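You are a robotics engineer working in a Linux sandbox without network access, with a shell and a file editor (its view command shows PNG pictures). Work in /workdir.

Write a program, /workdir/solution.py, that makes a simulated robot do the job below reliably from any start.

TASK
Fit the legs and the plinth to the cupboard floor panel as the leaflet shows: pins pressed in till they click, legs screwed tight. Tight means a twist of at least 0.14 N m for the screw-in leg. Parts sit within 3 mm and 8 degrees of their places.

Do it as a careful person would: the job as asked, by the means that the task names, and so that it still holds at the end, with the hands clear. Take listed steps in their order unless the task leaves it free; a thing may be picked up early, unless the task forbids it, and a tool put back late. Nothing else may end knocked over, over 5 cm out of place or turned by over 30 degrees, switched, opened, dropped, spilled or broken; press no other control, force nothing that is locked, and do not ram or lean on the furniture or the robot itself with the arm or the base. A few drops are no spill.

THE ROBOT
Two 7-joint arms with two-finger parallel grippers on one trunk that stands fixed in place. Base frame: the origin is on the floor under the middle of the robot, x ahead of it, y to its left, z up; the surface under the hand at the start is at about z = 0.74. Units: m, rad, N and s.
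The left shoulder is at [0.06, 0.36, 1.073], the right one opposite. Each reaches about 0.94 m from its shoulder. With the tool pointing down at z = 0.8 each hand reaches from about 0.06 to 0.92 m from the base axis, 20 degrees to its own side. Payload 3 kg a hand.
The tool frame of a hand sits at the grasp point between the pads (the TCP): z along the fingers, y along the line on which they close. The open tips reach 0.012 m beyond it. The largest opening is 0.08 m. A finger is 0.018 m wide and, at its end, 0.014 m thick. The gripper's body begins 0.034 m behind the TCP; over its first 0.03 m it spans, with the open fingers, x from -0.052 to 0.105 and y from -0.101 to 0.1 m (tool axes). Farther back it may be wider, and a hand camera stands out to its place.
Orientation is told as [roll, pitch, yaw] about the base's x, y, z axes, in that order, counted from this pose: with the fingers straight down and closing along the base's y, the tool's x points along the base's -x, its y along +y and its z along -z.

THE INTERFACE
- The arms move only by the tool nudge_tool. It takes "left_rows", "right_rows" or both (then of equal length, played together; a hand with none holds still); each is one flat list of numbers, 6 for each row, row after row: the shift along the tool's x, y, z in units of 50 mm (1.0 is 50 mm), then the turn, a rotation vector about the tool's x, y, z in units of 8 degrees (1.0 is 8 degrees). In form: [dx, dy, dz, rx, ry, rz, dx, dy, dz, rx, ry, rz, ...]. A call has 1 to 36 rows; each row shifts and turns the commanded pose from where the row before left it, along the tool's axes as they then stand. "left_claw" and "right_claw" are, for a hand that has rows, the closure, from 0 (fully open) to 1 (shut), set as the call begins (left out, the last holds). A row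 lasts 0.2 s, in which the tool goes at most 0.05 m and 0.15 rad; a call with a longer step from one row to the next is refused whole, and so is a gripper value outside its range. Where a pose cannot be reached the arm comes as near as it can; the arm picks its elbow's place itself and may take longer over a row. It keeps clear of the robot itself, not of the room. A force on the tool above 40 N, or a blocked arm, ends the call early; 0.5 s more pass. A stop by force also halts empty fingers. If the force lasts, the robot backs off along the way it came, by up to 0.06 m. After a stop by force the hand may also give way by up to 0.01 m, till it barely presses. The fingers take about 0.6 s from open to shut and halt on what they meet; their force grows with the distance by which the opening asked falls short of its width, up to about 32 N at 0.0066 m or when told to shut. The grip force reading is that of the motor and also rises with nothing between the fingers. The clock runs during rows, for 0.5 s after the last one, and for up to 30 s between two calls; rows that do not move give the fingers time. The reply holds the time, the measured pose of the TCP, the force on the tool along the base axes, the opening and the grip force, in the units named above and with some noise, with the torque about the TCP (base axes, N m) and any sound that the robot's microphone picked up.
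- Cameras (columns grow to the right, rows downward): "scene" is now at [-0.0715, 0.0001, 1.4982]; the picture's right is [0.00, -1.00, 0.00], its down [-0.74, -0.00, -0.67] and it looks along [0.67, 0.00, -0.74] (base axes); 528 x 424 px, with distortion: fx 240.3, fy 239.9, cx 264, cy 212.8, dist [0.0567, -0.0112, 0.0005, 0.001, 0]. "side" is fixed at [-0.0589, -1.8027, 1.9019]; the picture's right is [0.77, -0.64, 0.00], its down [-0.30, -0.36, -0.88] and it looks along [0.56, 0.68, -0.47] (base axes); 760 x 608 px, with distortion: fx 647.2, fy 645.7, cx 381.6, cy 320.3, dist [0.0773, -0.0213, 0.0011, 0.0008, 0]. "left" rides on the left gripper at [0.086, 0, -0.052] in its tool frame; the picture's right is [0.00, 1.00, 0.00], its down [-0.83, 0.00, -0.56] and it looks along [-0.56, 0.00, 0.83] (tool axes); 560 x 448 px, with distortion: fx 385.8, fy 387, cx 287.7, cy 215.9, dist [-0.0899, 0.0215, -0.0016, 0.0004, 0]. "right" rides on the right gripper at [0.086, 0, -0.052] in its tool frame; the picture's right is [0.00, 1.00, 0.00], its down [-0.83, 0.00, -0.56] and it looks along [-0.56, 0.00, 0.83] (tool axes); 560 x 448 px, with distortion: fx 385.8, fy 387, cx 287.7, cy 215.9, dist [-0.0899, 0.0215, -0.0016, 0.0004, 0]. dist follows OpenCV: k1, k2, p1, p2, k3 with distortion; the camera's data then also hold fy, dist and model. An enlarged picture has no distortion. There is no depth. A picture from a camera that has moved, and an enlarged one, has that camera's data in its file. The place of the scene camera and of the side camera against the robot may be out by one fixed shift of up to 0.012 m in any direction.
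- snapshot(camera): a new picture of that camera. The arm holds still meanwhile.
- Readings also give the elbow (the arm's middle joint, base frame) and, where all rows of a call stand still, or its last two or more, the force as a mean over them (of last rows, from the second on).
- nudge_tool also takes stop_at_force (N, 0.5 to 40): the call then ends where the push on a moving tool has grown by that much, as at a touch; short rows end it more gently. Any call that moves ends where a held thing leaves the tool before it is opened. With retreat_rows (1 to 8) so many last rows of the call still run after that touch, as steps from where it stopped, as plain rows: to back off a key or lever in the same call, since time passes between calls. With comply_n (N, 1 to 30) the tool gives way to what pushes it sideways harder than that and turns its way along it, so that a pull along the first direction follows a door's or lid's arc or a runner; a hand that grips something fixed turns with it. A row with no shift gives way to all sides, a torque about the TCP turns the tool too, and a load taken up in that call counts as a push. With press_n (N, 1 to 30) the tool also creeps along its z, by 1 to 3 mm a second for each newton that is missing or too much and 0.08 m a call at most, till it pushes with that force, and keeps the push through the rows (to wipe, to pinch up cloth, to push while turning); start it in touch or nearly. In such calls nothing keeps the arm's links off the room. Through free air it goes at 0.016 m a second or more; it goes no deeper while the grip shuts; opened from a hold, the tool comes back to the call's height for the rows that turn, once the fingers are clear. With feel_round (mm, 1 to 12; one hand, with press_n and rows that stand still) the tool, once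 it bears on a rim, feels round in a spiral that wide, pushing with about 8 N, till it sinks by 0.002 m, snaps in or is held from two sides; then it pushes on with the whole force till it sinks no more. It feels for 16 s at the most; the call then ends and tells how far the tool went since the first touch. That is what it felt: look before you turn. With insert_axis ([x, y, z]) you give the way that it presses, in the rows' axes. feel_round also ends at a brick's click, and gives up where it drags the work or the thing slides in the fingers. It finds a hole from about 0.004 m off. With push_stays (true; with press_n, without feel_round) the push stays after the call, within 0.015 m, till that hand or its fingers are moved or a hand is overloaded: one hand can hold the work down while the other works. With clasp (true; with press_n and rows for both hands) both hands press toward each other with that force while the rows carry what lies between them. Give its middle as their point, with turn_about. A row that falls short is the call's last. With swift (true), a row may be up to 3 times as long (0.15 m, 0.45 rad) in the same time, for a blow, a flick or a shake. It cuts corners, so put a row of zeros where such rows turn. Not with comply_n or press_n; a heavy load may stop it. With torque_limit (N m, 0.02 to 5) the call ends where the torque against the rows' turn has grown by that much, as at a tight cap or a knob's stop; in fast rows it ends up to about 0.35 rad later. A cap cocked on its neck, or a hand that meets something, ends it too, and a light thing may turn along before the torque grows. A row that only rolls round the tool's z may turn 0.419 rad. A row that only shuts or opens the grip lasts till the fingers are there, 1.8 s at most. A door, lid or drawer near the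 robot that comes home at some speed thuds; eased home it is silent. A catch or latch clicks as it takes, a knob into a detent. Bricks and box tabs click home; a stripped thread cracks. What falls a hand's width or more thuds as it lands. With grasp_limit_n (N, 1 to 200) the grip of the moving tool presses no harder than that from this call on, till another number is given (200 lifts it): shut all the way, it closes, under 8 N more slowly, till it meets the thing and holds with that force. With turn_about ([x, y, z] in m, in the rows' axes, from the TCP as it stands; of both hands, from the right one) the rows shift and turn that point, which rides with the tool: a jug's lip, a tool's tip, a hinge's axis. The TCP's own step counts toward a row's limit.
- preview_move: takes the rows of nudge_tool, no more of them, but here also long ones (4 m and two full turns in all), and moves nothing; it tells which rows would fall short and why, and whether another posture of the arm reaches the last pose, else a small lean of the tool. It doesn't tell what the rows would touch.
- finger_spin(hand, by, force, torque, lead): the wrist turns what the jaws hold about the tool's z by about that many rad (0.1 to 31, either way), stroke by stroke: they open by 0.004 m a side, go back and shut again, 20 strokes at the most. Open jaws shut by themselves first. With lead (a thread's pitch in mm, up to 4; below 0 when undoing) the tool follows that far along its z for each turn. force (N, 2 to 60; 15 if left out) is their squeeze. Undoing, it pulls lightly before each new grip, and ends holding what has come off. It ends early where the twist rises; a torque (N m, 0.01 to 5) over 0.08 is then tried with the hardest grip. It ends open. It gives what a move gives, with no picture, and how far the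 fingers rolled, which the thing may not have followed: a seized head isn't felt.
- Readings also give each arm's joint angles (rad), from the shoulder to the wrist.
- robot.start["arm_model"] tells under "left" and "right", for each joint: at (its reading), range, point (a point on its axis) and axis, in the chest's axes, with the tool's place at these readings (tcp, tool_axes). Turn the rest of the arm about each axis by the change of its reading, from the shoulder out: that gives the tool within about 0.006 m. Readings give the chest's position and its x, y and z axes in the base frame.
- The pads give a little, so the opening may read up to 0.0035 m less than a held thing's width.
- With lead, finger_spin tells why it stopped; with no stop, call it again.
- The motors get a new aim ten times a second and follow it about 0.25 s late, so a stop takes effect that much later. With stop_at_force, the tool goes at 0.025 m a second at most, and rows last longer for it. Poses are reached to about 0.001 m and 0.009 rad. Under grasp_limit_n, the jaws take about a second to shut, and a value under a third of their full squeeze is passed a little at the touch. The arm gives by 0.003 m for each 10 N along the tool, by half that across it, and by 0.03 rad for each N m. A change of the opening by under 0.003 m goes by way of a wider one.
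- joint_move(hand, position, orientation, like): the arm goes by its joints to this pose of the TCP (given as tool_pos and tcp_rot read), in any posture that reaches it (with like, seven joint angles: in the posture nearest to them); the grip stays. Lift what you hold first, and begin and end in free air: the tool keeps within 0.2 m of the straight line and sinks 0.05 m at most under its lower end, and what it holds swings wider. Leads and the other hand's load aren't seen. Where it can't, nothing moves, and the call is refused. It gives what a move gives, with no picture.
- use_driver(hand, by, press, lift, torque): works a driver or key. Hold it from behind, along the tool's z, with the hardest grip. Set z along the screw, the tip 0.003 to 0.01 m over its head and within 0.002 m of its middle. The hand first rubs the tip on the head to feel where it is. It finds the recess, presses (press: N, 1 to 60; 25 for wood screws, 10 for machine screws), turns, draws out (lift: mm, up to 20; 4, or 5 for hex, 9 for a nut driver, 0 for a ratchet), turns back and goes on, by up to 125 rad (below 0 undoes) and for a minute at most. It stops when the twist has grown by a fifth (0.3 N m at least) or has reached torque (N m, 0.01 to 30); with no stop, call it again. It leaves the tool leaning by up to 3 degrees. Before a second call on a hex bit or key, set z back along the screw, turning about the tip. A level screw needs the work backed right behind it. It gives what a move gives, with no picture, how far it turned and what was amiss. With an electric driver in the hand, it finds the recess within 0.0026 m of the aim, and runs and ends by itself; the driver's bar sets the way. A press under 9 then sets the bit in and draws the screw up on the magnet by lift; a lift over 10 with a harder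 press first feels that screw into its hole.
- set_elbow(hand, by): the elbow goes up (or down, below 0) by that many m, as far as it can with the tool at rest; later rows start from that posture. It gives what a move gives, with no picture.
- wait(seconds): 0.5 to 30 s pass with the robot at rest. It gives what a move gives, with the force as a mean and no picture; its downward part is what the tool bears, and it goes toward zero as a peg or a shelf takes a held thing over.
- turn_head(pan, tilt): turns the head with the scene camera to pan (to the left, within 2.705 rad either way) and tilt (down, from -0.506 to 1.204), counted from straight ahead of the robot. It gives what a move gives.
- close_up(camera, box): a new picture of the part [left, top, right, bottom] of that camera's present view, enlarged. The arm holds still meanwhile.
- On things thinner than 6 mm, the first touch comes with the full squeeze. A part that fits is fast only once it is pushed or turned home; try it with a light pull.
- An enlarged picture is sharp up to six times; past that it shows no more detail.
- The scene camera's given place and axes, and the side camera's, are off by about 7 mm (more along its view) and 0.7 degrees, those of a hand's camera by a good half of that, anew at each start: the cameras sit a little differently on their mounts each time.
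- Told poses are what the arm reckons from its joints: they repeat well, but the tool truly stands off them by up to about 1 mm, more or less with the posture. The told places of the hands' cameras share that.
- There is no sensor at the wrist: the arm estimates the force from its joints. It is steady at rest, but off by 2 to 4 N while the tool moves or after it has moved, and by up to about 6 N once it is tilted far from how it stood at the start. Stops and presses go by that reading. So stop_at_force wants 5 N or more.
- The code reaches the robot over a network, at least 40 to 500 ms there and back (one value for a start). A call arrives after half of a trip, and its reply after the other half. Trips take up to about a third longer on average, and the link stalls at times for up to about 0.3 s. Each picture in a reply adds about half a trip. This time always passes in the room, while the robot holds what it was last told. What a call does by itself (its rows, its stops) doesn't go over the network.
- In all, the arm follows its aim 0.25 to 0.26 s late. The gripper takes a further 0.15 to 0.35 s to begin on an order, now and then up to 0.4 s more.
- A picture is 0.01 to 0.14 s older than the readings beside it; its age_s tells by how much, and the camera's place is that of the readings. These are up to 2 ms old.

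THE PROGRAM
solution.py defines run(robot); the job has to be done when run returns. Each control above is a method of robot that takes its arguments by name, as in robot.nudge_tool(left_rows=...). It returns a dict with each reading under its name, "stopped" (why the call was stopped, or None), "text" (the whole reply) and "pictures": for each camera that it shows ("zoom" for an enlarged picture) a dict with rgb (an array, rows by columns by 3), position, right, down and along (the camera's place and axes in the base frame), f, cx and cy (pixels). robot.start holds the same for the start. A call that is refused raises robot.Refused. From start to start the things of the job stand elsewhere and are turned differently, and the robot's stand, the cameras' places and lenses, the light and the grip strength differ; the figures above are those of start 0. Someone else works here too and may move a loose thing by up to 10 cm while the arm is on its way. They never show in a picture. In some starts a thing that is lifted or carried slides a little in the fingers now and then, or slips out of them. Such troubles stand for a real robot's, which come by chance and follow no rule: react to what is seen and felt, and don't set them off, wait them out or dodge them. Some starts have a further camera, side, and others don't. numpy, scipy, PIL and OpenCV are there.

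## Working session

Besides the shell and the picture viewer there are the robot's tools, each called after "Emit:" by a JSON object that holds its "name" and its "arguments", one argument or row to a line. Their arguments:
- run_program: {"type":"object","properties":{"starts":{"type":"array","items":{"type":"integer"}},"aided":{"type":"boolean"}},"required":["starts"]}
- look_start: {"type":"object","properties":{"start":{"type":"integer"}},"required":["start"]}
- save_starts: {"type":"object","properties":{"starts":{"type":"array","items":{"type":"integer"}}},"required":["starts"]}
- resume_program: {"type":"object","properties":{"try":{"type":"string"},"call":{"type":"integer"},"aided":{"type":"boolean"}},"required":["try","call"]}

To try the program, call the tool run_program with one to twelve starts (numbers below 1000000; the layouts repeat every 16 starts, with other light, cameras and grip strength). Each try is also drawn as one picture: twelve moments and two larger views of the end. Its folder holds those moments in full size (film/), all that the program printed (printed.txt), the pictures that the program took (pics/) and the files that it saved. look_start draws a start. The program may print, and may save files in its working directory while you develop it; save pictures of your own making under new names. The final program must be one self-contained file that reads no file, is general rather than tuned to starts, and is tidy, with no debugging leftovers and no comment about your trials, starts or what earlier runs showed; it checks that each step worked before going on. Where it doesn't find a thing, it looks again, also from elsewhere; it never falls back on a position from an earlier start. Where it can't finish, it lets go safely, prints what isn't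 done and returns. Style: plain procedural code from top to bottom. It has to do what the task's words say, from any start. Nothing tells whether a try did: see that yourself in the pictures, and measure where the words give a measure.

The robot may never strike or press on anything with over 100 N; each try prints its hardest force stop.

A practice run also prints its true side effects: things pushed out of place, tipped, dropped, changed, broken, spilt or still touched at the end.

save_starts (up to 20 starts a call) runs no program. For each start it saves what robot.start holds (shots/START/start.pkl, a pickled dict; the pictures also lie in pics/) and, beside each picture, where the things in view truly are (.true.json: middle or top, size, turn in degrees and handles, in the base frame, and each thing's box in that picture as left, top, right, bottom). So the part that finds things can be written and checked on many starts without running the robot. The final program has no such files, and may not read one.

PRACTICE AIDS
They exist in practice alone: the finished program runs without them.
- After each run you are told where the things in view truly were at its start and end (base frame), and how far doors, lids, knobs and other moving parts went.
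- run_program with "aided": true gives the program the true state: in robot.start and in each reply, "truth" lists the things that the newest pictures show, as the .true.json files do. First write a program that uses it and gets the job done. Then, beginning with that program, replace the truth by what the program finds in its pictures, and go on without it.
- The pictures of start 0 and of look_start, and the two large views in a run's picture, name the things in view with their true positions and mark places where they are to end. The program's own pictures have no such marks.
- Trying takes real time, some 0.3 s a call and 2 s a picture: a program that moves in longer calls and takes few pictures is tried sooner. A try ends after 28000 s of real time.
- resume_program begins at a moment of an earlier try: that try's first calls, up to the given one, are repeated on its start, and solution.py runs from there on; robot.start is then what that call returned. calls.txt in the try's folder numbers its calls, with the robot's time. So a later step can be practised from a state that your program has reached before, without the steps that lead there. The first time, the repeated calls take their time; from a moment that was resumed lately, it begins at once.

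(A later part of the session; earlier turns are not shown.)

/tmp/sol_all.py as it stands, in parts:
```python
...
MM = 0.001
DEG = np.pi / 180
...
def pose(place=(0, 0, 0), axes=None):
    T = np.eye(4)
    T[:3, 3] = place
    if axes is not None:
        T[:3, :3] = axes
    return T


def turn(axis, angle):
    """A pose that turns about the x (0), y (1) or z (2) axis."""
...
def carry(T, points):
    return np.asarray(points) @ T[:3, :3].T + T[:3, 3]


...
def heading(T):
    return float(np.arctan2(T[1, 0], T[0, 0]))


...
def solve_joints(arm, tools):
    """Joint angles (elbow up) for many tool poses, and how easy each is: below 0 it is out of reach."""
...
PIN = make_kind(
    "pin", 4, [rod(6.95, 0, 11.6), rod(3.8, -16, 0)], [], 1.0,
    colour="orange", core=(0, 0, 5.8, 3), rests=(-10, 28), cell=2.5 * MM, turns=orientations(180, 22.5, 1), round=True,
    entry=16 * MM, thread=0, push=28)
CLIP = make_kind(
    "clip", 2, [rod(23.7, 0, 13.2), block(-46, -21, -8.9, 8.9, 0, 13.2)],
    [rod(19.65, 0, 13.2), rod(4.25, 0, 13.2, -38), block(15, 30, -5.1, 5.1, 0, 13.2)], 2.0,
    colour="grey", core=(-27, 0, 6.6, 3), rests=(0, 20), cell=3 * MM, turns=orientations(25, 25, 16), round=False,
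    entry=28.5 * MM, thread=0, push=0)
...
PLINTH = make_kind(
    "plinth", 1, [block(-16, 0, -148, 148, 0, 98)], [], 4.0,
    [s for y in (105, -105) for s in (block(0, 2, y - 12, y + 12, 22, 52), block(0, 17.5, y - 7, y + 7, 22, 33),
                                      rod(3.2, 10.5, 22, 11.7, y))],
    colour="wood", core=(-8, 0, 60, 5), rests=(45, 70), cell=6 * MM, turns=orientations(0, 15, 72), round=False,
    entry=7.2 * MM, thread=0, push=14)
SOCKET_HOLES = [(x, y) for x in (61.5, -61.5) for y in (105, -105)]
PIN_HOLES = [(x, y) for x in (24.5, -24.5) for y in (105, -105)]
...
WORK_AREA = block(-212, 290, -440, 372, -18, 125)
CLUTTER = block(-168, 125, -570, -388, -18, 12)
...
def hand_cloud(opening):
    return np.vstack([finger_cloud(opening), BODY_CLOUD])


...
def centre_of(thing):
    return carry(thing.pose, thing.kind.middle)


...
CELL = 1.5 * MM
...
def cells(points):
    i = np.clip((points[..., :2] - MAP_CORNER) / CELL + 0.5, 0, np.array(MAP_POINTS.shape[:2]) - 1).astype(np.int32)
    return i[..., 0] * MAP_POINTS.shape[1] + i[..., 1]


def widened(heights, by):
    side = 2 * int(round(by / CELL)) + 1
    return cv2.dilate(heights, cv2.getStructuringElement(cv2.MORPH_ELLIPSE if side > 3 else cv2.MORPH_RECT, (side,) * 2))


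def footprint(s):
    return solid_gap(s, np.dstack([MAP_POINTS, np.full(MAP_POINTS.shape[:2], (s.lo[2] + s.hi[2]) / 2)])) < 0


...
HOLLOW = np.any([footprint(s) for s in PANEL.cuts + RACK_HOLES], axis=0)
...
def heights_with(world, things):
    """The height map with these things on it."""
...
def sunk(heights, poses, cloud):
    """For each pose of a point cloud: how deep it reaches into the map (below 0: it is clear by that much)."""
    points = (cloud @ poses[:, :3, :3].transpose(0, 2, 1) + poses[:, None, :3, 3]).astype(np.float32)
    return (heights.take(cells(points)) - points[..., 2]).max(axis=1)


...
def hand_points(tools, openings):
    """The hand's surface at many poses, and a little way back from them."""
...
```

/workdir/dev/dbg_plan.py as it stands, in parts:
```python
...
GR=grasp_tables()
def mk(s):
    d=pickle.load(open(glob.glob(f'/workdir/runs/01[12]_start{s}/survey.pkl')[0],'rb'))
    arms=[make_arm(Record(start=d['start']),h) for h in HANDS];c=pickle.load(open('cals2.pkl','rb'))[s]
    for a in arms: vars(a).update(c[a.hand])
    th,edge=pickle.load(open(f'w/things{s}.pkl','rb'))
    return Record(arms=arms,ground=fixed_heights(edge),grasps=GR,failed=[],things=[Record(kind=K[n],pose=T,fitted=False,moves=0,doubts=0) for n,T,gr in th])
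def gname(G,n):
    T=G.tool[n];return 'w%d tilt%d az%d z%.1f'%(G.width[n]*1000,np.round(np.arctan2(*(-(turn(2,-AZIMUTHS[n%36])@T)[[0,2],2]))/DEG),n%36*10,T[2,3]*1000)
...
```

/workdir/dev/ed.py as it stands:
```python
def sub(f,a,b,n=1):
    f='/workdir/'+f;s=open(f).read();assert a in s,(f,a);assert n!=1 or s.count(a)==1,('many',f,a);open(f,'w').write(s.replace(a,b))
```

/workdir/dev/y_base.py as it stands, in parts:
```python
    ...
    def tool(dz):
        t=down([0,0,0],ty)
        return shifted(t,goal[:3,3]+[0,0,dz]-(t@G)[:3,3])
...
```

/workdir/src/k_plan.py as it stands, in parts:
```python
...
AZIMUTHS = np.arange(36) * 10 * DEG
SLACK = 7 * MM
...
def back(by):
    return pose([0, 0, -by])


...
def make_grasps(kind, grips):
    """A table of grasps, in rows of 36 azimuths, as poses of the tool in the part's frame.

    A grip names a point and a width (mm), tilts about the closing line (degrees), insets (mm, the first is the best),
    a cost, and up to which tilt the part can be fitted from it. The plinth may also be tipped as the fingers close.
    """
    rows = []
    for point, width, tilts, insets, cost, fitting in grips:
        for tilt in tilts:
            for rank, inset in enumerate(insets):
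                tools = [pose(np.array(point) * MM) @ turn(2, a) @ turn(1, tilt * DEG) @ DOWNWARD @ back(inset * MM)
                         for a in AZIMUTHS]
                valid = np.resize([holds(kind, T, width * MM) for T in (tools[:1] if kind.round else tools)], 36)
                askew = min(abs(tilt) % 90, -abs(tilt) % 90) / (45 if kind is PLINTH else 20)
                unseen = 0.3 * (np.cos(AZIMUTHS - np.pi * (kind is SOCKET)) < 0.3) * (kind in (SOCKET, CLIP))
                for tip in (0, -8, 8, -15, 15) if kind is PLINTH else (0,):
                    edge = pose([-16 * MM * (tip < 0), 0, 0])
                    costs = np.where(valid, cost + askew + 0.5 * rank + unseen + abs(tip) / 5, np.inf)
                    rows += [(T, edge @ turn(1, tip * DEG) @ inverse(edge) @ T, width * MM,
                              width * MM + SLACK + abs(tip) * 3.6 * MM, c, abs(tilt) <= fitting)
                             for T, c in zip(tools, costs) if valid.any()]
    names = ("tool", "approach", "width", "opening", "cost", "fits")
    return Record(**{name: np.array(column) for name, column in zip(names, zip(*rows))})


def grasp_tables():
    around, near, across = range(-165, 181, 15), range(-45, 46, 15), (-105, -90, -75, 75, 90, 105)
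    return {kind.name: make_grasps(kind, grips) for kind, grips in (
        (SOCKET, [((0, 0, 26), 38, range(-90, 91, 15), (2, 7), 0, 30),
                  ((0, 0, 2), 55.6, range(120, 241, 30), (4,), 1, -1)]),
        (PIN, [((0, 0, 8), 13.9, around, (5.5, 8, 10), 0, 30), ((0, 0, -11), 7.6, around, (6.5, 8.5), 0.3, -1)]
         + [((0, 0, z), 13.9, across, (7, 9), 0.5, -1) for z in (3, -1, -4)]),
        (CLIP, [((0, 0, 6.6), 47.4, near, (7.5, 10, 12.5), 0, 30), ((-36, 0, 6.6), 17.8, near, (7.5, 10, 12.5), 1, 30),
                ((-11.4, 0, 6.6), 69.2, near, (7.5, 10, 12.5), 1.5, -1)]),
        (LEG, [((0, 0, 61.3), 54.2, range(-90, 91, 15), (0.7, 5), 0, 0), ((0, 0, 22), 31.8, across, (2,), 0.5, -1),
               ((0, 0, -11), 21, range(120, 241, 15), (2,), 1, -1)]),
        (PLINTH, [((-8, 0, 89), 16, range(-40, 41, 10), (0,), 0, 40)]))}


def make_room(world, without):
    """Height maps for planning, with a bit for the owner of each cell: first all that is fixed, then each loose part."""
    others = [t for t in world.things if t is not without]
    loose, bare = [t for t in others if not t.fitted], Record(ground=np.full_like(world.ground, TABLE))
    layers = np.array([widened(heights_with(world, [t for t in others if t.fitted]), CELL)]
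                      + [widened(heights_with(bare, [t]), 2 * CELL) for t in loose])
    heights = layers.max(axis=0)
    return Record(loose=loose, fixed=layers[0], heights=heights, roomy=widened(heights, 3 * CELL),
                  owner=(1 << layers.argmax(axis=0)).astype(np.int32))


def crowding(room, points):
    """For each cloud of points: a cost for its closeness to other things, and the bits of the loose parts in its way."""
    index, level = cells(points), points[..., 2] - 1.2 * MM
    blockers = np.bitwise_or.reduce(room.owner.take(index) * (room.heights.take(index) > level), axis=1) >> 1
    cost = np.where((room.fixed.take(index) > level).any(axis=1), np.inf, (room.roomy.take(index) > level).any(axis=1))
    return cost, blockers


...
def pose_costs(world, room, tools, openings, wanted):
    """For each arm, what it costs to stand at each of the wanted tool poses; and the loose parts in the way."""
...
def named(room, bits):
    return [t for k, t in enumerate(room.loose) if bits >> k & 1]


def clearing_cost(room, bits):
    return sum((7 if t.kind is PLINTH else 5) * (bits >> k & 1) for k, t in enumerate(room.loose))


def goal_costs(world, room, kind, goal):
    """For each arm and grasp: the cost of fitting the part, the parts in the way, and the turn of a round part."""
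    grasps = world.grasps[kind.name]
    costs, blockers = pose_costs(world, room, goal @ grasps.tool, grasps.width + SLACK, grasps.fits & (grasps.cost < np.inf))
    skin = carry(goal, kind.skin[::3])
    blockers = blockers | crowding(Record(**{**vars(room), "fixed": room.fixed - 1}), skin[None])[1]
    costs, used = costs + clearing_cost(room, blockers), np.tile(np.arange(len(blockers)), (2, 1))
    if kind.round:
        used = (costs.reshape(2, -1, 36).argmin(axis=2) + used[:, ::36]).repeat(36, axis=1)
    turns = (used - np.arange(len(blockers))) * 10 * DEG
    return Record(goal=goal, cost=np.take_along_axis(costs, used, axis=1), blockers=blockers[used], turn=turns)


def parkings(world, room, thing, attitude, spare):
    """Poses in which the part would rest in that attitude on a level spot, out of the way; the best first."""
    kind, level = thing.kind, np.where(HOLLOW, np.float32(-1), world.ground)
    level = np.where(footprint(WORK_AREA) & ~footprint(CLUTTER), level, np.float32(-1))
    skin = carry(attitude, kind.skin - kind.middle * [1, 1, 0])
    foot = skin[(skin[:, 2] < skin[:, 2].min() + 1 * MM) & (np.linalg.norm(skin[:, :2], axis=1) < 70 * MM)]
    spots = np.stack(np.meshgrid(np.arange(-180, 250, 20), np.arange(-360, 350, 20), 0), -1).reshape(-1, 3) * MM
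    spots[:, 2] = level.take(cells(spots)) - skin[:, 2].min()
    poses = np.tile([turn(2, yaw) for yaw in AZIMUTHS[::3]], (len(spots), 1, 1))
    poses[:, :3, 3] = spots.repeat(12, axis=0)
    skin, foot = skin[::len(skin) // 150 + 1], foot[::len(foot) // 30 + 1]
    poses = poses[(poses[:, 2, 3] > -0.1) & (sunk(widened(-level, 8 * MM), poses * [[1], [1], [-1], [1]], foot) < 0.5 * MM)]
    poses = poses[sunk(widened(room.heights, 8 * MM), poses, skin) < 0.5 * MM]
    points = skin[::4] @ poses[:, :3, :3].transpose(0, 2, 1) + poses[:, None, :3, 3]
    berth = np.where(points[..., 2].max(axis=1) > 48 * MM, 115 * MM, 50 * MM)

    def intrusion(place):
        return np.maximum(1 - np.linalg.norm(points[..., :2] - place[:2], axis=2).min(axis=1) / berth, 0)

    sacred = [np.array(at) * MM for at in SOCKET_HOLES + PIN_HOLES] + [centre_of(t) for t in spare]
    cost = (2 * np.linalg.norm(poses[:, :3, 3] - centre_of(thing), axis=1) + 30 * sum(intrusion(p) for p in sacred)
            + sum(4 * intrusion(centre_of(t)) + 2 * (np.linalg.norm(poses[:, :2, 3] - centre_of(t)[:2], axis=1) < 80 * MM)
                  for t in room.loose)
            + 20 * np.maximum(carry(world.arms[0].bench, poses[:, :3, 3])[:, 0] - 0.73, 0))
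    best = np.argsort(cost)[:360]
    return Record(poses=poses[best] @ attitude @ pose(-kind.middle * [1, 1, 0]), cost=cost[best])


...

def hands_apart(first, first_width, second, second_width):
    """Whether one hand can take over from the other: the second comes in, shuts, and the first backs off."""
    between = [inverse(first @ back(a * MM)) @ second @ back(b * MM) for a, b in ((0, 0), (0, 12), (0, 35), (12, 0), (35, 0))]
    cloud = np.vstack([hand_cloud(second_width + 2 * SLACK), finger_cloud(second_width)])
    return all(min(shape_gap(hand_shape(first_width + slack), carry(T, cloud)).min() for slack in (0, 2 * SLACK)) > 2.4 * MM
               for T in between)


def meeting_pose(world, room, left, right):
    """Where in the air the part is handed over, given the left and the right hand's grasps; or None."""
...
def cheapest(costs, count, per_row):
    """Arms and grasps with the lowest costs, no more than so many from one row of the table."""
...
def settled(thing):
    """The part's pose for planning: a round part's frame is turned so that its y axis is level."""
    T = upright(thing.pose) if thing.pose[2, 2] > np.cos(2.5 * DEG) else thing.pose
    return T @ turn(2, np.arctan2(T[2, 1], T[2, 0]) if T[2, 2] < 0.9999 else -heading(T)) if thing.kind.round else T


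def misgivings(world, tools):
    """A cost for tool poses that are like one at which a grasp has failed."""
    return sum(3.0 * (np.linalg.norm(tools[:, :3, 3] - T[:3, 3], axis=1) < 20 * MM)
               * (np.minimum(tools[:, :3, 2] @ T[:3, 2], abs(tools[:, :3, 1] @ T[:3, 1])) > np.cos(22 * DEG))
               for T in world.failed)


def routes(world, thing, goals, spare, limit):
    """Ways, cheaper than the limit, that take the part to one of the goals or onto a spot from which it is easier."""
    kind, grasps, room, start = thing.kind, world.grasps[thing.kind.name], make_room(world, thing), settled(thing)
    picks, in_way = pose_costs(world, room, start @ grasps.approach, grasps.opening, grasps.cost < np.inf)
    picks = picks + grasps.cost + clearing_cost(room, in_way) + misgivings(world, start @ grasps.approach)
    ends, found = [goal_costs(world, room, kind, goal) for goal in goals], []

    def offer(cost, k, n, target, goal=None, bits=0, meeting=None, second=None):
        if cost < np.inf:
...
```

View /workdir/v/det28.png

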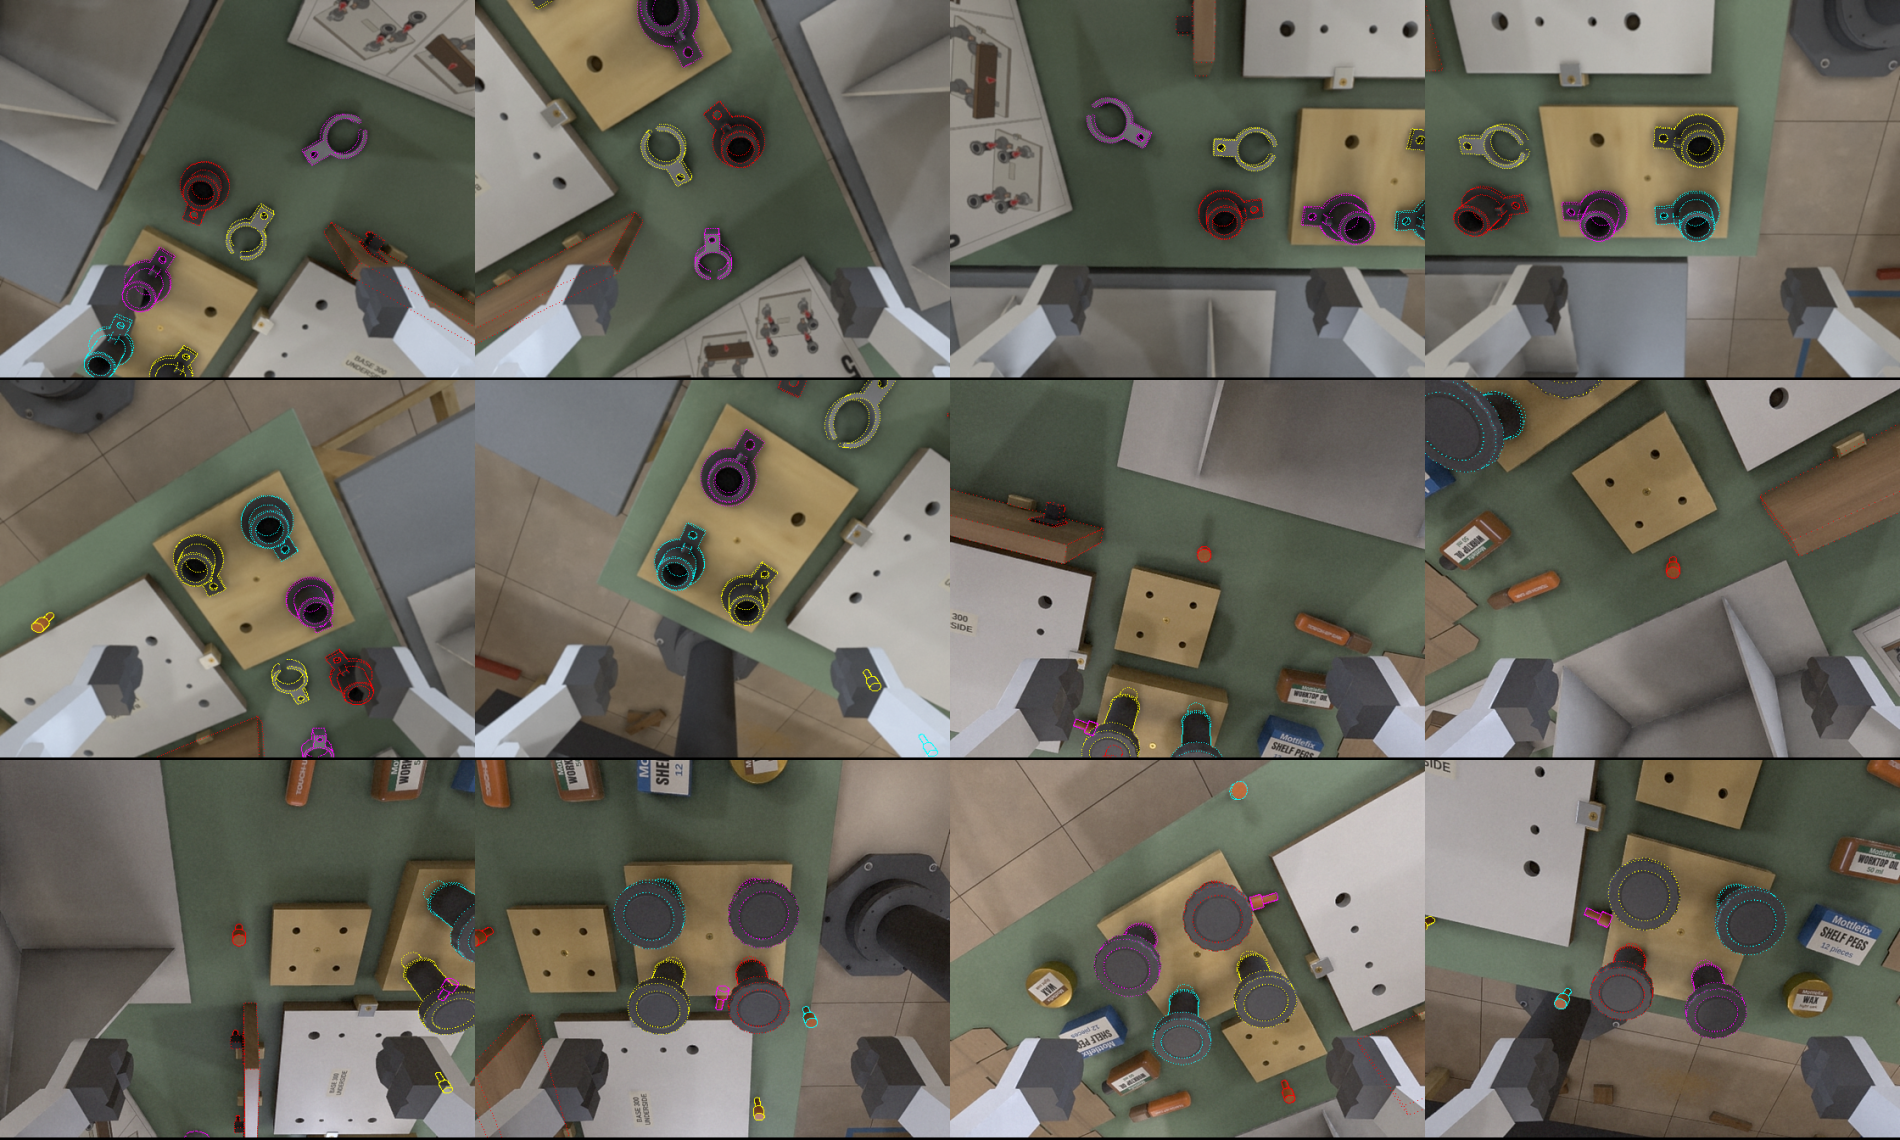

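```bash
cd /workdir/dev; python - <<'E'
from ed import sub
f='src/k_plan.py'
sub(f,'''    A grip names a point and a width (mm), tilts about the closing line (degrees), insets (mm, the first is the best),
    a cost, and up to which tilt the part can be fitted from it. The plinth may also be tipped as the fingers close.
''','''    A grip names a point and a width (mm), tilts about the closing line (degrees), insets (mm, the first is the best),
    a cost, and up to which tilt the part can be fitted from it; None if it serves to pass the part to the other hand.
    The plinth may also be tipped as the fingers close.
''')
sub(f,'''width * MM + SLACK + abs(tip) * 3.6 * MM, c, abs(tilt) <= fitting)
''','''width * MM + SLACK + abs(tip) * 3.6 * MM, c, fitting is not None and abs(tilt) <= fitting,
                              fitting is None and not 0 < tilt < 120)
''')
sub(f,'"cost", "fits")','"cost", "fits", "passes")')
sub(f,'''    around, near, across = range(-165, 181, 15), range(-45, 46, 15), (-105, -90, -75, 75, 90, 105)
''','''    around, near, across = range(-165, 181, 15), range(-45, 46, 15), (-105, -90, -75, 75, 90, 105)
    below = range(120, 241, 30)
''')
sub(f,'''((0, 0, 2), 55.6, range(120, 241, 30), (4,), 1, -1)]),''','''((0, 0, 2), 55.6, below, (4,), 1, None), ((0, 0, -3), 55.6, across, (2,), 1, None)]),''')
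sub(f,'''(5.5, 8, 10), 0, 30), ((0, 0, -11), 7.6, around, (6.5, 8.5), 0.3, -1)]''','''(5.5, 8, 10, 11.5), 0, 30), ((0, 0, -11), 7.6, around, (6.5, 8.5), 0.3, None)]''')
sub(f,'''across, (2,), 0.5, -1),
               ((0, 0, -11), 21, range(120, 241, 15), (2,), 1, -1)]),''','''across, (2,), 0.5, None),
               ((0, 0, -11), 21, below, (2,), 1, None)]),''')
sub(f,'''    layers = np.array([widened(heights_with(world, [t for t in others if t.fitted]), CELL)]
                      + [widened(heights_with(bare, [t]), 2 * CELL) for t in loose])
    heights = layers.max(axis=0)
    return Record(loose=loose, fixed=layers[0], heights''','''    fixed = heights_with(world, [t for t in others if t.fitted])
    layers = np.array([widened(fixed, CELL)] + [widened(heights_with(bare, [t]), 2 * CELL) for t in loose])
    heights = layers.max(axis=0)
    return Record(loose=loose, fixed=fixed, heights''')
sub(f,'''    blockers = np.bitwise_or.reduce(room.owner.take(index) * (room.heights.take(index) > level), axis=1) >> 1
    cost = np.where((room.fixed.take(index) > level).any(axis=1), np.inf, (room.roomy.take(index) > level).any(axis=1))
    return cost, blockers
''','''    met = np.bitwise_or.reduce(room.owner.take(index) * (room.heights.take(index) > level), axis=1)
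    cost = (room.roomy.take(index) > level).any(axis=1) + 5 * (met & 1)
    return np.where((room.fixed.take(index) > level).any(axis=1), np.inf, cost), met >> 1
''')
sub(f,'''    skin = carry(goal, kind.skin[::3])
    blockers = blockers | crowding(Record(**{**vars(room), "fixed": room.fixed - 1}), skin[None])[1]
    costs, used = costs + clearing_cost(room, blockers), np.tile(np.arange(len(blockers)), (2, 1))
''','''    blockers = blockers | crowding(room, carry(goal, kind.skin[::3])[None])[1]
    eyes = (goal @ grasps.tool @ world.arms[0].lens)[:, None, :3, 3]
    sight = goal[:3, 3] + np.linspace(0.15, 0.5, 8)[:, None] * (eyes - goal[:3, 3])
    unseen = (room.fixed.take(cells(sight)) > sight[..., 2]).any(axis=1) * (kind is PIN)
    costs, used = costs + clearing_cost(room, blockers) + 2.5 * unseen, np.tile(np.arange(len(blockers)), (2, 1))
''')
s=open('/workdir/'+f).read()
a=s.index('def parkings');b=s.index('def hands_apart')
s=s[:a]+'''def headroom(blocked):
    """The heights that parked parts must stay under: within the work area, and clear of the hand on blocked routes."""
    depths = np.where(footprint(WORK_AREA), np.float32(-1), np.float32(1))
    for route in blocked:
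        points = carry(route.tools[0], hand_cloud(0.08)), carry(route.tools[1], hand_cloud(0.08))
        np.maximum.at(depths.reshape(-1), cells(np.vstack(points)), -np.vstack(points)[:, 2])
    return -widened(depths, 18 * MM)


def parkings(world, room, thing, attitude, blocked):
    """Poses in which the part would rest in that attitude on a level spot, out of the way; the best first."""
    kind, level = thing.kind, np.where(HOLLOW | footprint(CLUTTER), np.float32(-1), world.ground)
    skin = carry(attitude, kind.skin - kind.middle * [1, 1, 0])
    foot = skin[(skin[:, 2] < skin[:, 2].min() + 1 * MM) & (np.linalg.norm(skin[:, :2], axis=1) < 70 * MM)]
    spots = np.stack(np.meshgrid(np.arange(-160, 250, 20), np.arange(-340, 330, 20), 0), -1).reshape(-1, 3) * MM
    spots[:, 2] = level.take(cells(spots)) - skin[:, 2].min()
    poses = np.tile([turn(2, yaw) for yaw in AZIMUTHS[::3]], (len(spots), 1, 1))
    poses[:, :3, 3] = spots.repeat(12, axis=0)
    skin, foot, flip = skin[::len(skin) // 150 + 1], foot[::len(foot) // 30 + 1], [[1], [1], [-1], [1]]
    poses = poses[(poses[:, 2, 3] > -0.1) & (sunk(widened(-level, 8 * MM), poses * flip, foot) < 1.5 * MM)]
    poses = poses[(sunk(widened(room.heights, 8 * MM), poses, skin) < 0.5 * MM) & (sunk(-headroom(blocked), poses * flip, skin) < 0)]
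    points = skin[::4] @ poses[:, :3, :3].transpose(0, 2, 1) + poses[:, None, :3, 3]
    berth = np.where(points[..., 2].max(axis=1) > 48 * MM, 115 * MM, 50 * MM)

    def intrusion(place):
        return np.maximum(1 - np.linalg.norm(points[..., :2] - place[:2], axis=2).min(axis=1) / berth, 0)

    sacred = [np.array(at) * MM for at in SOCKET_HOLES + PIN_HOLES] + [centre_of(route.thing) for route in blocked]
    cost = (2 * np.linalg.norm(poses[:, :3, 3] - centre_of(thing), axis=1) + 30 * sum(intrusion(p) for p in sacred)
            + sum(4 * intrusion(centre_of(t)) + 2 * (np.linalg.norm(poses[:, :2, 3] - centre_of(t)[:2], axis=1) < 80 * MM)
                  for t in room.loose)
            + 20 * np.maximum(carry(world.arms[0].bench, poses[:, :3, 3])[:, 0] - 0.73, 0))
    best = np.argsort(cost)[:360]
    return Record(poses=poses[best] @ attitude @ pose(-kind.middle * [1, 1, 0]), cost=cost[best])


def spot_costs(world, room, spots, tool, width):
    """For each arm and spot, what it costs to hold the part there with that grasp."""
    count = len(spots.poses)
    costs, blockers = pose_costs(world, room, spots.poses @ tool, np.full(count, width + SLACK), np.ones(count, bool))
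    return np.where(blockers, np.inf, costs)


def best_parking(world, room, spots, k, tool, width):
    """The cost and the pose of the best of the spots for that arm with that grasp."""
    costs = spots.cost + spot_costs(world, room, spots, tool, width)[k]
    return (costs.min(), spots.poses[costs.argmin()]) if (costs < np.inf).any() else (np.inf, None)


'''+s[b:]
a=s.index('def routes');b=s.index('KINDS =')
s=s[:a]+'''def routes(world, thing, goals, blocked, limit):
    """Ways, cheaper than the limit, that take the part to one of the goals or onto a spot from which it is easier."""
    kind, grasps, room, start = thing.kind, world.grasps[thing.kind.name], make_room(world, thing), settled(thing)
    picks, in_way = pose_costs(world, room, start @ grasps.approach, grasps.opening, grasps.cost < np.inf)
    picks = picks + grasps.cost + clearing_cost(room, in_way) + misgivings(world, start @ grasps.approach)
    ends, found = [goal_costs(world, room, kind, goal) for goal in goals], []

    def offer(cost, k, n, target, goal=None, bits=0, meeting=None, second=None):
        if cost < np.inf:
            tools = start @ grasps.approach[n], target @ grasps.tool[n if second is None else second]
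            found.append(Record(cost=cost, thing=thing, start=start, arm=world.arms[k], grasp=n, target=target, goal=goal,
                                meeting=meeting, second=second, tools=tools, blockers=named(room, in_way[n] | bits)))

    def worth(cost):
        return cost < min([limit] + [r.cost for r in found])

    # Straight to a goal.
    for end in ends:
        for k, n in cheapest(picks + end.cost, 1, 1):
            offer(picks[k, n] + end.cost[k, n], k, n, end.goal @ turn(2, end.turn[k, n]), end.goal, end.blockers[k, n])
    rest_of_way = min([end.cost.min() for end in ends], default=0)
    again = 4 * thing.moves + rest_of_way
    if not worth(picks.min() + 3 + rest_of_way):
        return found

    # Onto a spot, standing.
    standing = parkings(world, room, thing, np.eye(4), blocked)
    steep = -grasps.tool[:, 2, 2] > np.cos(62 * DEG)
    for k, n in cheapest(np.where(steep, picks + grasps.tool[:, 2, 2], np.inf), 6, 1):
        if worth(picks[k, n] + 3 + again):
            cost, spot = best_parking(world, room, standing, k, grasps.tool[n], grasps.width[n])
            offer(picks[k, n] + 3 + again + cost, k, n, spot)
    if start[2, 2] > 0.7 or kind in (CLIP, PLINTH):
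        return found

    # By way of the other hand.
    for k, n in cheapest(np.where(grasps.passes, picks, np.inf), 6, 2):
        fitting = np.min([end.cost[1 - k] for end in ends], axis=0) if ends else np.where(grasps.fits, 0, np.inf)
        for _, m in cheapest((grasps.cost + fitting)[None], 110, 36)[::2] if worth(picks[k, n] + 4 + rest_of_way) else []:
            if hands_apart(grasps.tool[n], grasps.width[n], grasps.tool[m], grasps.width[m]):
                meeting = meeting_pose(world, room, *(grasps.tool[[n, m]][::1 - 2 * k]))
                end = min(ends, key=lambda e: e.cost[1 - k, m], default=None)
                if meeting is not None and end:
                    offer(picks[k, n] + 4 + grasps.cost[m] + end.cost[1 - k, m], k, n, end.goal @ turn(2, end.turn[1 - k, m]),
                          end.goal, end.blockers[1 - k, m], meeting, m)
                elif meeting is not None:
                    cost, spot = best_parking(world, room, standing, 1 - k, grasps.tool[m], grasps.width[m])
                    offer(picks[k, n] + 4 + grasps.cost[m] + cost, k, n, spot, None, 0, meeting, m)
                break

    # Onto a spot, lying as it does, where there is room for a grasp from which it can be passed.
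    if worth(picks.min() + 9 + again):
        lying = parkings(world, room, thing, pose(axes=start[:3, :3]), blocked)
        m = np.where(grasps.passes, grasps.cost + 5 * (start @ grasps.tool)[:, 2, 2], np.inf).argmin()
        lying.cost += np.minimum(spot_costs(world, room, lying, grasps.tool[m] @ back(2 * MM), grasps.width[m]).min(axis=0), 9)
        for k, n in cheapest(picks, 4, 1):
            cost, spot = best_parking(world, room, lying, k, grasps.tool[n], grasps.width[n])
            offer(picks[k, n] + 9 + again + cost, k, n, spot)
    return found


def next_route(world, things, goals, blocked=()):
    """The cheapest move for one of these parts, or else the move that takes something out of its way."""
    best = None
    for thing in sorted(things, key=lambda t: -t.pose[2, 2]):
        best = min(routes(world, thing, goals, blocked, best.cost if best else np.inf) + [best] * bool(best),
                   key=lambda r: r.cost, default=None)
    if best and best.blockers:
        blocked = list(blocked) + [best]
        return next_route(world, [t for t in best.blockers if all(t is not r.thing for r in blocked)], [], blocked)
    return best


'''+s[b:]
open('/workdir/'+f,'w').write(s)
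E
export OMP_NUM_THREADS=1 OPENBLAS_NUM_THREADS=1; (python t_plan.py -g 16 17 18 19 20 21 22 23 > /tmp/p1 2>&1 &  python t_plan.py 24 25 26 27 28 29 30 31 > /tmp/p2 2>&1; wait); cat /tmp/p1 /tmp/p2
```

```text
tables 8.2 {'socket': (1332, 882), 'pin': (5328, 5328), 'clip': (2268, 502), 'leg': (1152, 1152), 'plinth': (900, 50)} 2123 466
16 24s pin(244,33 t2)L c3.0 lean14 mis14 w13; pin(181,-179 t0)R c4.3 lean30 mis29 w13; pin(-125,-360 t2)R c5.8 lean15 mis14 w13; plinth(154,0 t0)L c6.1 lean0 mis0 w16 PARK(-59,259,-2 t0); pin(123,-138 t91)R c10.7 lean0 mis89 w13 PARK(140,-140,-10 t91); pin(140,-140 t91)R c5.8 lean0 mis90 w7 HAND
17 26s socket(196,221 t0)L c10.2 lean0 mis0 w38 PARK(80,309,-5 t0); leg(40,-166 t1)R c3.8 lean0 mis0 w54 PARK(-160,0,3 t0); pin(65,-103 t25)R c5.2 lean5 mis29 w13 PARK(40,-40,16 t0); pin(195,-222 t1)R c2.9 lean0 mis0 w13; plinth(154,0 t0)L c5.7 lean19 mis19 w16 PARK(-59,259,-2 t0); pin(204,17 t1)L c4.7 lean29 mis29 w13
18 26s pin(-178,-153 t1)L c4.9 lean29 mis29 w13; plinth(154,0 t0)L c4.4 lean0 mis0 w16 PARK(-59,259,-2 t0)
19 28s pin(-125,-300 t1)R c2.5 lean0 mis0 w13; pin(-171,-80 t0)R c9.7 lean59 mis59 w13 PARK(-100,-220,24 t0); plinth(154,0 t0)L c7.5 lean29 mis29 w16 PARK(-59,259,-2 t0); pin(203,-107 t2)R c3.2 lean14 mis14 w13; clip(111,241 t0)L c3.3 lean14 mis14 w47; clip(222,213 t0)L c3.5 lean14 mis14 w47
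20 24s pin(-189,-194 t1)R c3.8 lean14 mis14 w13; pin(-152,-365 t3)R c5.2 lean28 mis29 w13; plinth(155,0 t0)R c4.6 lean0 mis0 w16 PARK(-59,259,-2 t0); pin(214,61 t1)R c3.3 lean15 mis14 w13; pin(102,-175 t90)R c7.4 lean0 mis90 w7 HAND
21 26s leg(-69,-167 t40)L c4.9 lean40 mis0 w54 PARK(-60,260,19 t0); pin(12,-191 t1)R c2.7 lean0 mis0 w13; pin(190,-205 t90)R c11.3 lean0 mis89 w13 PARK(80,-200,4 t90); pin(80,-200 t90)R c5.3 lean0 mis90 w7 HAND; plinth(219,21 t0)L c3.9 lean30 mis29 w16
22 27s leg(-45,-169 t75)R c5.7 lean14 mis90 w31 HAND PARK(-40,260,19 t0); pin(152,-182 t1)R c4.4 lean14 mis14 w13; plinth(154,0 t0)L c54.3 lean0 mis0 w16 PARK(-40,-20,0 t0); pin(224,-84 t1)L c2.8 lean15 mis14 w13; plinth(-40,-20 t0)L c8.4 lean0 mis0 w16 PARK(180,-60,-17 t0)
23 26s pin(224,-50 t4)R c2.7 lean4 mis0 w13; pin(-113,-361 t1)R c6.0 lean14 mis14 w13 PARK(-20,-320,24 t0); pin(-20,-320 t0)R c3.6 lean14 mis14 w13
24 21s pin(38,-159 t1)R c4.6 lean15 mis14 w13; clip(206,277 t1)L c3.2 lean0 mis0 w47 PARK(174,269,-17 t0)
25 28s leg(-150,-147 t0)L c5.3 lean0 mis0 w54 PARK(20,280,19 t0); leg(-76,-167 t75)R c7.0 lean60 mis14 w54 PARK(20,-340,3 t0); pin(-196,-265 t2)R c3.0 lean14 mis14 w13; pin(166,-215 t1)R c4.6 lean29 mis29 w13; plinth(154,0 t0)L c18.7 lean0 mis0 w16 PARK(-160,20,-17 t0)
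26 24s leg(56,-169 t1)R c4.8 lean0 mis0 w54 PARK(-100,240,19 t0); pin(104,-345 t1)R c2.6 lean0 mis0 w13; pin(-22,-363 t2)R c4.2 lean14 mis14 w13; plinth(154,0 t0)L c14.4 lean29 mis29 w16 PARK(219,200,-17 t0); pin(255,-68 t1)R c5.2 lean30 mis29 w13; clip(145,214 t0)L c5.4 lean14 mis14 w47 PARK(94,230,-17 t0)
27 22s clip(98,183 t0)L c2.8 lean14 mis14 w47
28 34s pin(159,-260 t1)R c3.3 lean15 mis14 w13; leg(-41,-218 t0)R c4.4 lean0 mis0 w54 PARK(80,-240,19 t0); leg(-131,-217 t0)L c4.8 lean0 mis0 w54 PARK(-140,240,19 t0); pin(-98,-175 t93)R c11.6 lean2 mis89 w7 PARK(-160,-140,-10 t93); pin(-160,-140 t93)R c5.9 lean2 mis90 w7 HAND; STUCK clip; plinth(154,0 t0)L c3.2 lean21 mis19 w16
29 29s pin(-188,-155 t0)R c4.3 lean29 mis29 w13; pin(198,-113 t2)R c7.4 lean14 mis14 w13; plinth(154,0 t0)R c4.6 lean0 mis0 w16 PARK(-40,240,-2 t0); pin(121,-5 t91)R c10.9 lean1 mis90 w13 PARK(80,-40,7 t91); pin(80,-40 t91)R c5.5 lean1 mis90 w7 HAND; clip(258,90 t0)L c8.4 lean29 mis29 w47 PARK(150,185,-17 t0); leg(-54,-171 t1)R c4.1 lean0 mis0 w54 PARK(160,0,3 t0)
30 24s pin(-150,-90 t2)L c3.0 lean0 mis0 w13; leg(-41,-218 t0)R c3.8 lean0 mis0 w54 PARK(160,-220,3 t0); pin(-70,-163 t2)R c5.3 lean29 mis29 w13; plinth(154,0 t0)L c7.1 lean0 mis0 w16 PARK(-59,259,-2 t0); pin(209,-80 t1)R c3.5 lean15 mis14 w13; clip(105,301 t0)L c3.4 lean15 mis14 w47
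31 31s socket(-134,173 t3)R c2.9 lean13 mis14 w38; plinth(154,0 t0)L c4.5 lean0 mis0 w16 PARK(-59,259,-2 t0); pin(121,-91 t90)R c21.8 lean0 mis89 w13 PARK(100,-240,4 t90); leg(20,-171 t1)R c4.1 lean0 mis0 w54 PARK(160,0,3 t0); pin(100,-240 t90)R c6.0 lean0 mis90 w7 HAND
```

```bash
cd /workdir/dev; export OMP_NUM_THREADS=1 OPENBLAS_NUM_THREADS=1; cat > dbg2.py <<'E'
from dbg_plan import *
world=mk(28);G=GR['clip']
t=[t for t in world.things if t.kind is CLIP and t.pose[0,3]>0.2][0];print(heading(t.pose)/DEG)
room=make_room(world,t);ok=np.flatnonzero(G.cost<9);tools=settled(t)@G.approach[ok]
q,e=solve_joints(world.arms[0],world.arms[0].bench@tools);c,b=crowding(room,hand_points(tools,G.opening[ok]))
np.set_printoptions(precision=2)
for i in np.argsort(-e+np.minimum(c,9)*0.1)[:14]: print(gname(G,ok[i]),round(e[i],2),c[i],[x.kind.name for x in named(room,b[i])],q[i],G.cost[ok[i]])
print(world.arms[0].limits.T)
for i in np.argsort(-e)[:8]: print(gname(G,ok[i]),round(e[i],2),c[i],[x.kind.name for x in named(room,b[i])],q[i],G.cost[ok[i]])
E
python dbg2.py
```

```text
-28.048958752950682
w47 tilt45 az200 z15.4 0.07 1.0 ['plinth'] [ 0.16  1.47 -0.02  0.79  0.03  0.1  -3.14] 3.55
w47 tilt45 az210 z15.4 0.04 1.0 ['plinth'] [ 0.2   1.47 -0.15  0.76 -0.32  0.15 -2.57] 3.55
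w47 tilt45 az190 z15.4 -0.19 1.0 ['plinth'] [ 0.13  1.47  0.1   0.76  0.38  0.15 -3.72] 3.55
w17 tilt30 az180 z17.4 -0.32 1.0 ['plinth'] [ 0.12  1.29  0.01  0.96  0.41  0.43 -3.84] 3.8
w17 tilt-45 az0 z15.4 0.31 inf ['plinth', 'socket', 'clip'] [ 0.09  1.28  0.13  1.03  1.01  0.18 -1.35] 4.25
w17 tilt-45 az0 z13.7 0.29 inf ['plinth', 'socket', 'clip'] [ 0.1   1.29  0.13  1.01  0.99  0.19 -1.33] 3.75
w17 tilt-45 az0 z11.9 0.27 inf ['plinth', 'socket', 'clip'] [ 0.1   1.31  0.13  0.99  0.98  0.19 -1.31] 3.25
w17 tilt-30 az0 z17.4 0.24 inf ['plinth', 'socket', 'clip'] [ 0.12  1.29  0.01  0.96  0.41  0.43 -0.7 ] 3.5
w17 tilt-30 az0 z15.3 0.22 inf ['plinth', 'socket', 'clip'] [ 0.12  1.3   0.01  0.94  0.41  0.44 -0.7 ] 3.0
w47 tilt45 az180 z15.4 -0.6 1.0 ['plinth'] [ 0.13  1.49  0.08  0.68  0.69  0.3  -4.13] 3.55
w17 tilt-30 az0 z13.1 0.2 inf ['plinth', 'socket', 'clip'] [ 0.12  1.32  0.01  0.92  0.4   0.44 -0.69] 2.5
w47 tilt-45 az20 z15.4 0.07 inf ['plinth', 'clip'] [ 0.16  1.47 -0.02  0.79  0.03  0.1   0.  ] 3.25
w47 tilt-45 az30 z15.4 0.04 inf ['plinth', 'clip'] [ 0.2   1.48 -0.15  0.76 -0.32  0.15  0.58] 3.25
w47 tilt-45 az10 z15.4 0.04 inf ['plinth', 'clip'] [ 0.13  1.47  0.1   0.76  0.38  0.15 -0.57] 3.25
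[[-2.86 -1.73 -2.86  0.1  -2.86 -0.58 -3.65]
 [ 2.86  1.73  2.86  3.04  2.86  3.12  2.08]]
w17 tilt-45 az0 z15.4 0.31 inf ['plinth', 'socket', 'clip'] [ 0.09  1.28  0.13  1.03  1.01  0.18 -1.35] 4.25
w17 tilt-45 az0 z13.7 0.29 inf ['plinth', 'socket', 'clip'] [ 0.1   1.29  0.13  1.01  0.99  0.19 -1.33] 3.75
w17 tilt-45 az0 z11.9 0.27 inf ['plinth', 'socket', 'clip'] [ 0.1   1.31  0.13  0.99  0.98  0.19 -1.31] 3.25
w17 tilt-30 az0 z17.4 0.24 inf ['plinth', 'socket', 'clip'] [ 0.12  1.29  0.01  0.96  0.41  0.43 -0.7 ] 3.5
w17 tilt-30 az0 z15.3 0.22 inf ['plinth', 'socket', 'clip'] [ 0.12  1.3   0.01  0.94  0.41  0.44 -0.7 ] 3.0
w17 tilt-30 az0 z13.1 0.2 inf ['plinth', 'socket', 'clip'] [ 0.12  1.32  0.01  0.92  0.4   0.44 -0.69] 2.5
w47 tilt45 az200 z15.4 0.07 1.0 ['plinth'] [ 0.16  1.47 -0.02  0.79  0.03  0.1  -3.14] 3.55
w47 tilt-45 az20 z15.4 0.07 inf ['plinth', 'clip'] [ 0.16  1.47 -0.02  0.79  0.03  0.1   0.  ] 3.25
```

```bash
cd /workdir; ls; ls src dev runs; wc -l src/*.py; cat build.sh
```

```text
build.sh
dev
pics
runs
shots
solution.py
src
start0
v
dev:
base0.py
cal0.py
cal15.pkl
cals.pkl
cals2.pkl
common.py
dbg2.py
dbg_plan.py
ed.py
lay.py
lg.sh
ls_things.py
m_col.py
m_hand.py
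m_leaf.py
m_plinth.py
m_plinth2.py
m_racks.py
meas.py
meas2.py
mont.py
ortho.py
plinths.pkl
resume.txt
sh.py
showlog.py
showsurvey.py
survey.py
survey2.py
t_cal.py
t_cal2.py
t_det.py
t_ik.py
t_mask.py
t_plan.py
t_views.py
t_x.py
trace.py
truths.pkl
w
x1.py
x2.py
x3.py
x_base.py
y1.py
y_base.py
z1.py

runs:
002_start15
003_start15
004_start15
005_start15
006_start15
007_start15
008_start0
008_start5
009_start1
009_start10
009_start11
009_start12
009_start13
009_start2
009_start3
009_start4
009_start6
009_start7
009_start8
009_start9
010_start3
011_start16
011_start17
011_start18
011_start19
011_start20
011_start21
011_start22
011_start23
012_start24
012_start25
012_start26
012_start27
012_start28
012_start29
012_start30
012_start31
013_start18
013_start24
014_start18
015_start18

src:
a_head.py
b_shape.py
c_arm.py
d_edge.py
e_parts.py
f_view.py
g_find.py
h_room.py
i_move.py
j_survey.py
k_plan.py
l_hand.py
   82 src/a_head.py
  137 src/b_shape.py
  139 src/c_arm.py
  103 src/d_edge.py
   92 src/e_parts.py
   74 src/f_view.py
  243 src/g_find.py
   63 src/h_room.py
   92 src/i_move.py
   95 src/j_survey.py
  311 src/k_plan.py
  319 src/l_hand.py
 1750 total
#!/bin/sh
cd /workdir; if [ "$1" = final ]; then cat src/*.py > solution.py; else cat src/*.py dev/trace.py > solution.py; fi; python -m pyflakes solution.py 2>/dev/null; python -c "import ast;ast.parse(open('solution.py').read())"; wc -l solution.py
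```

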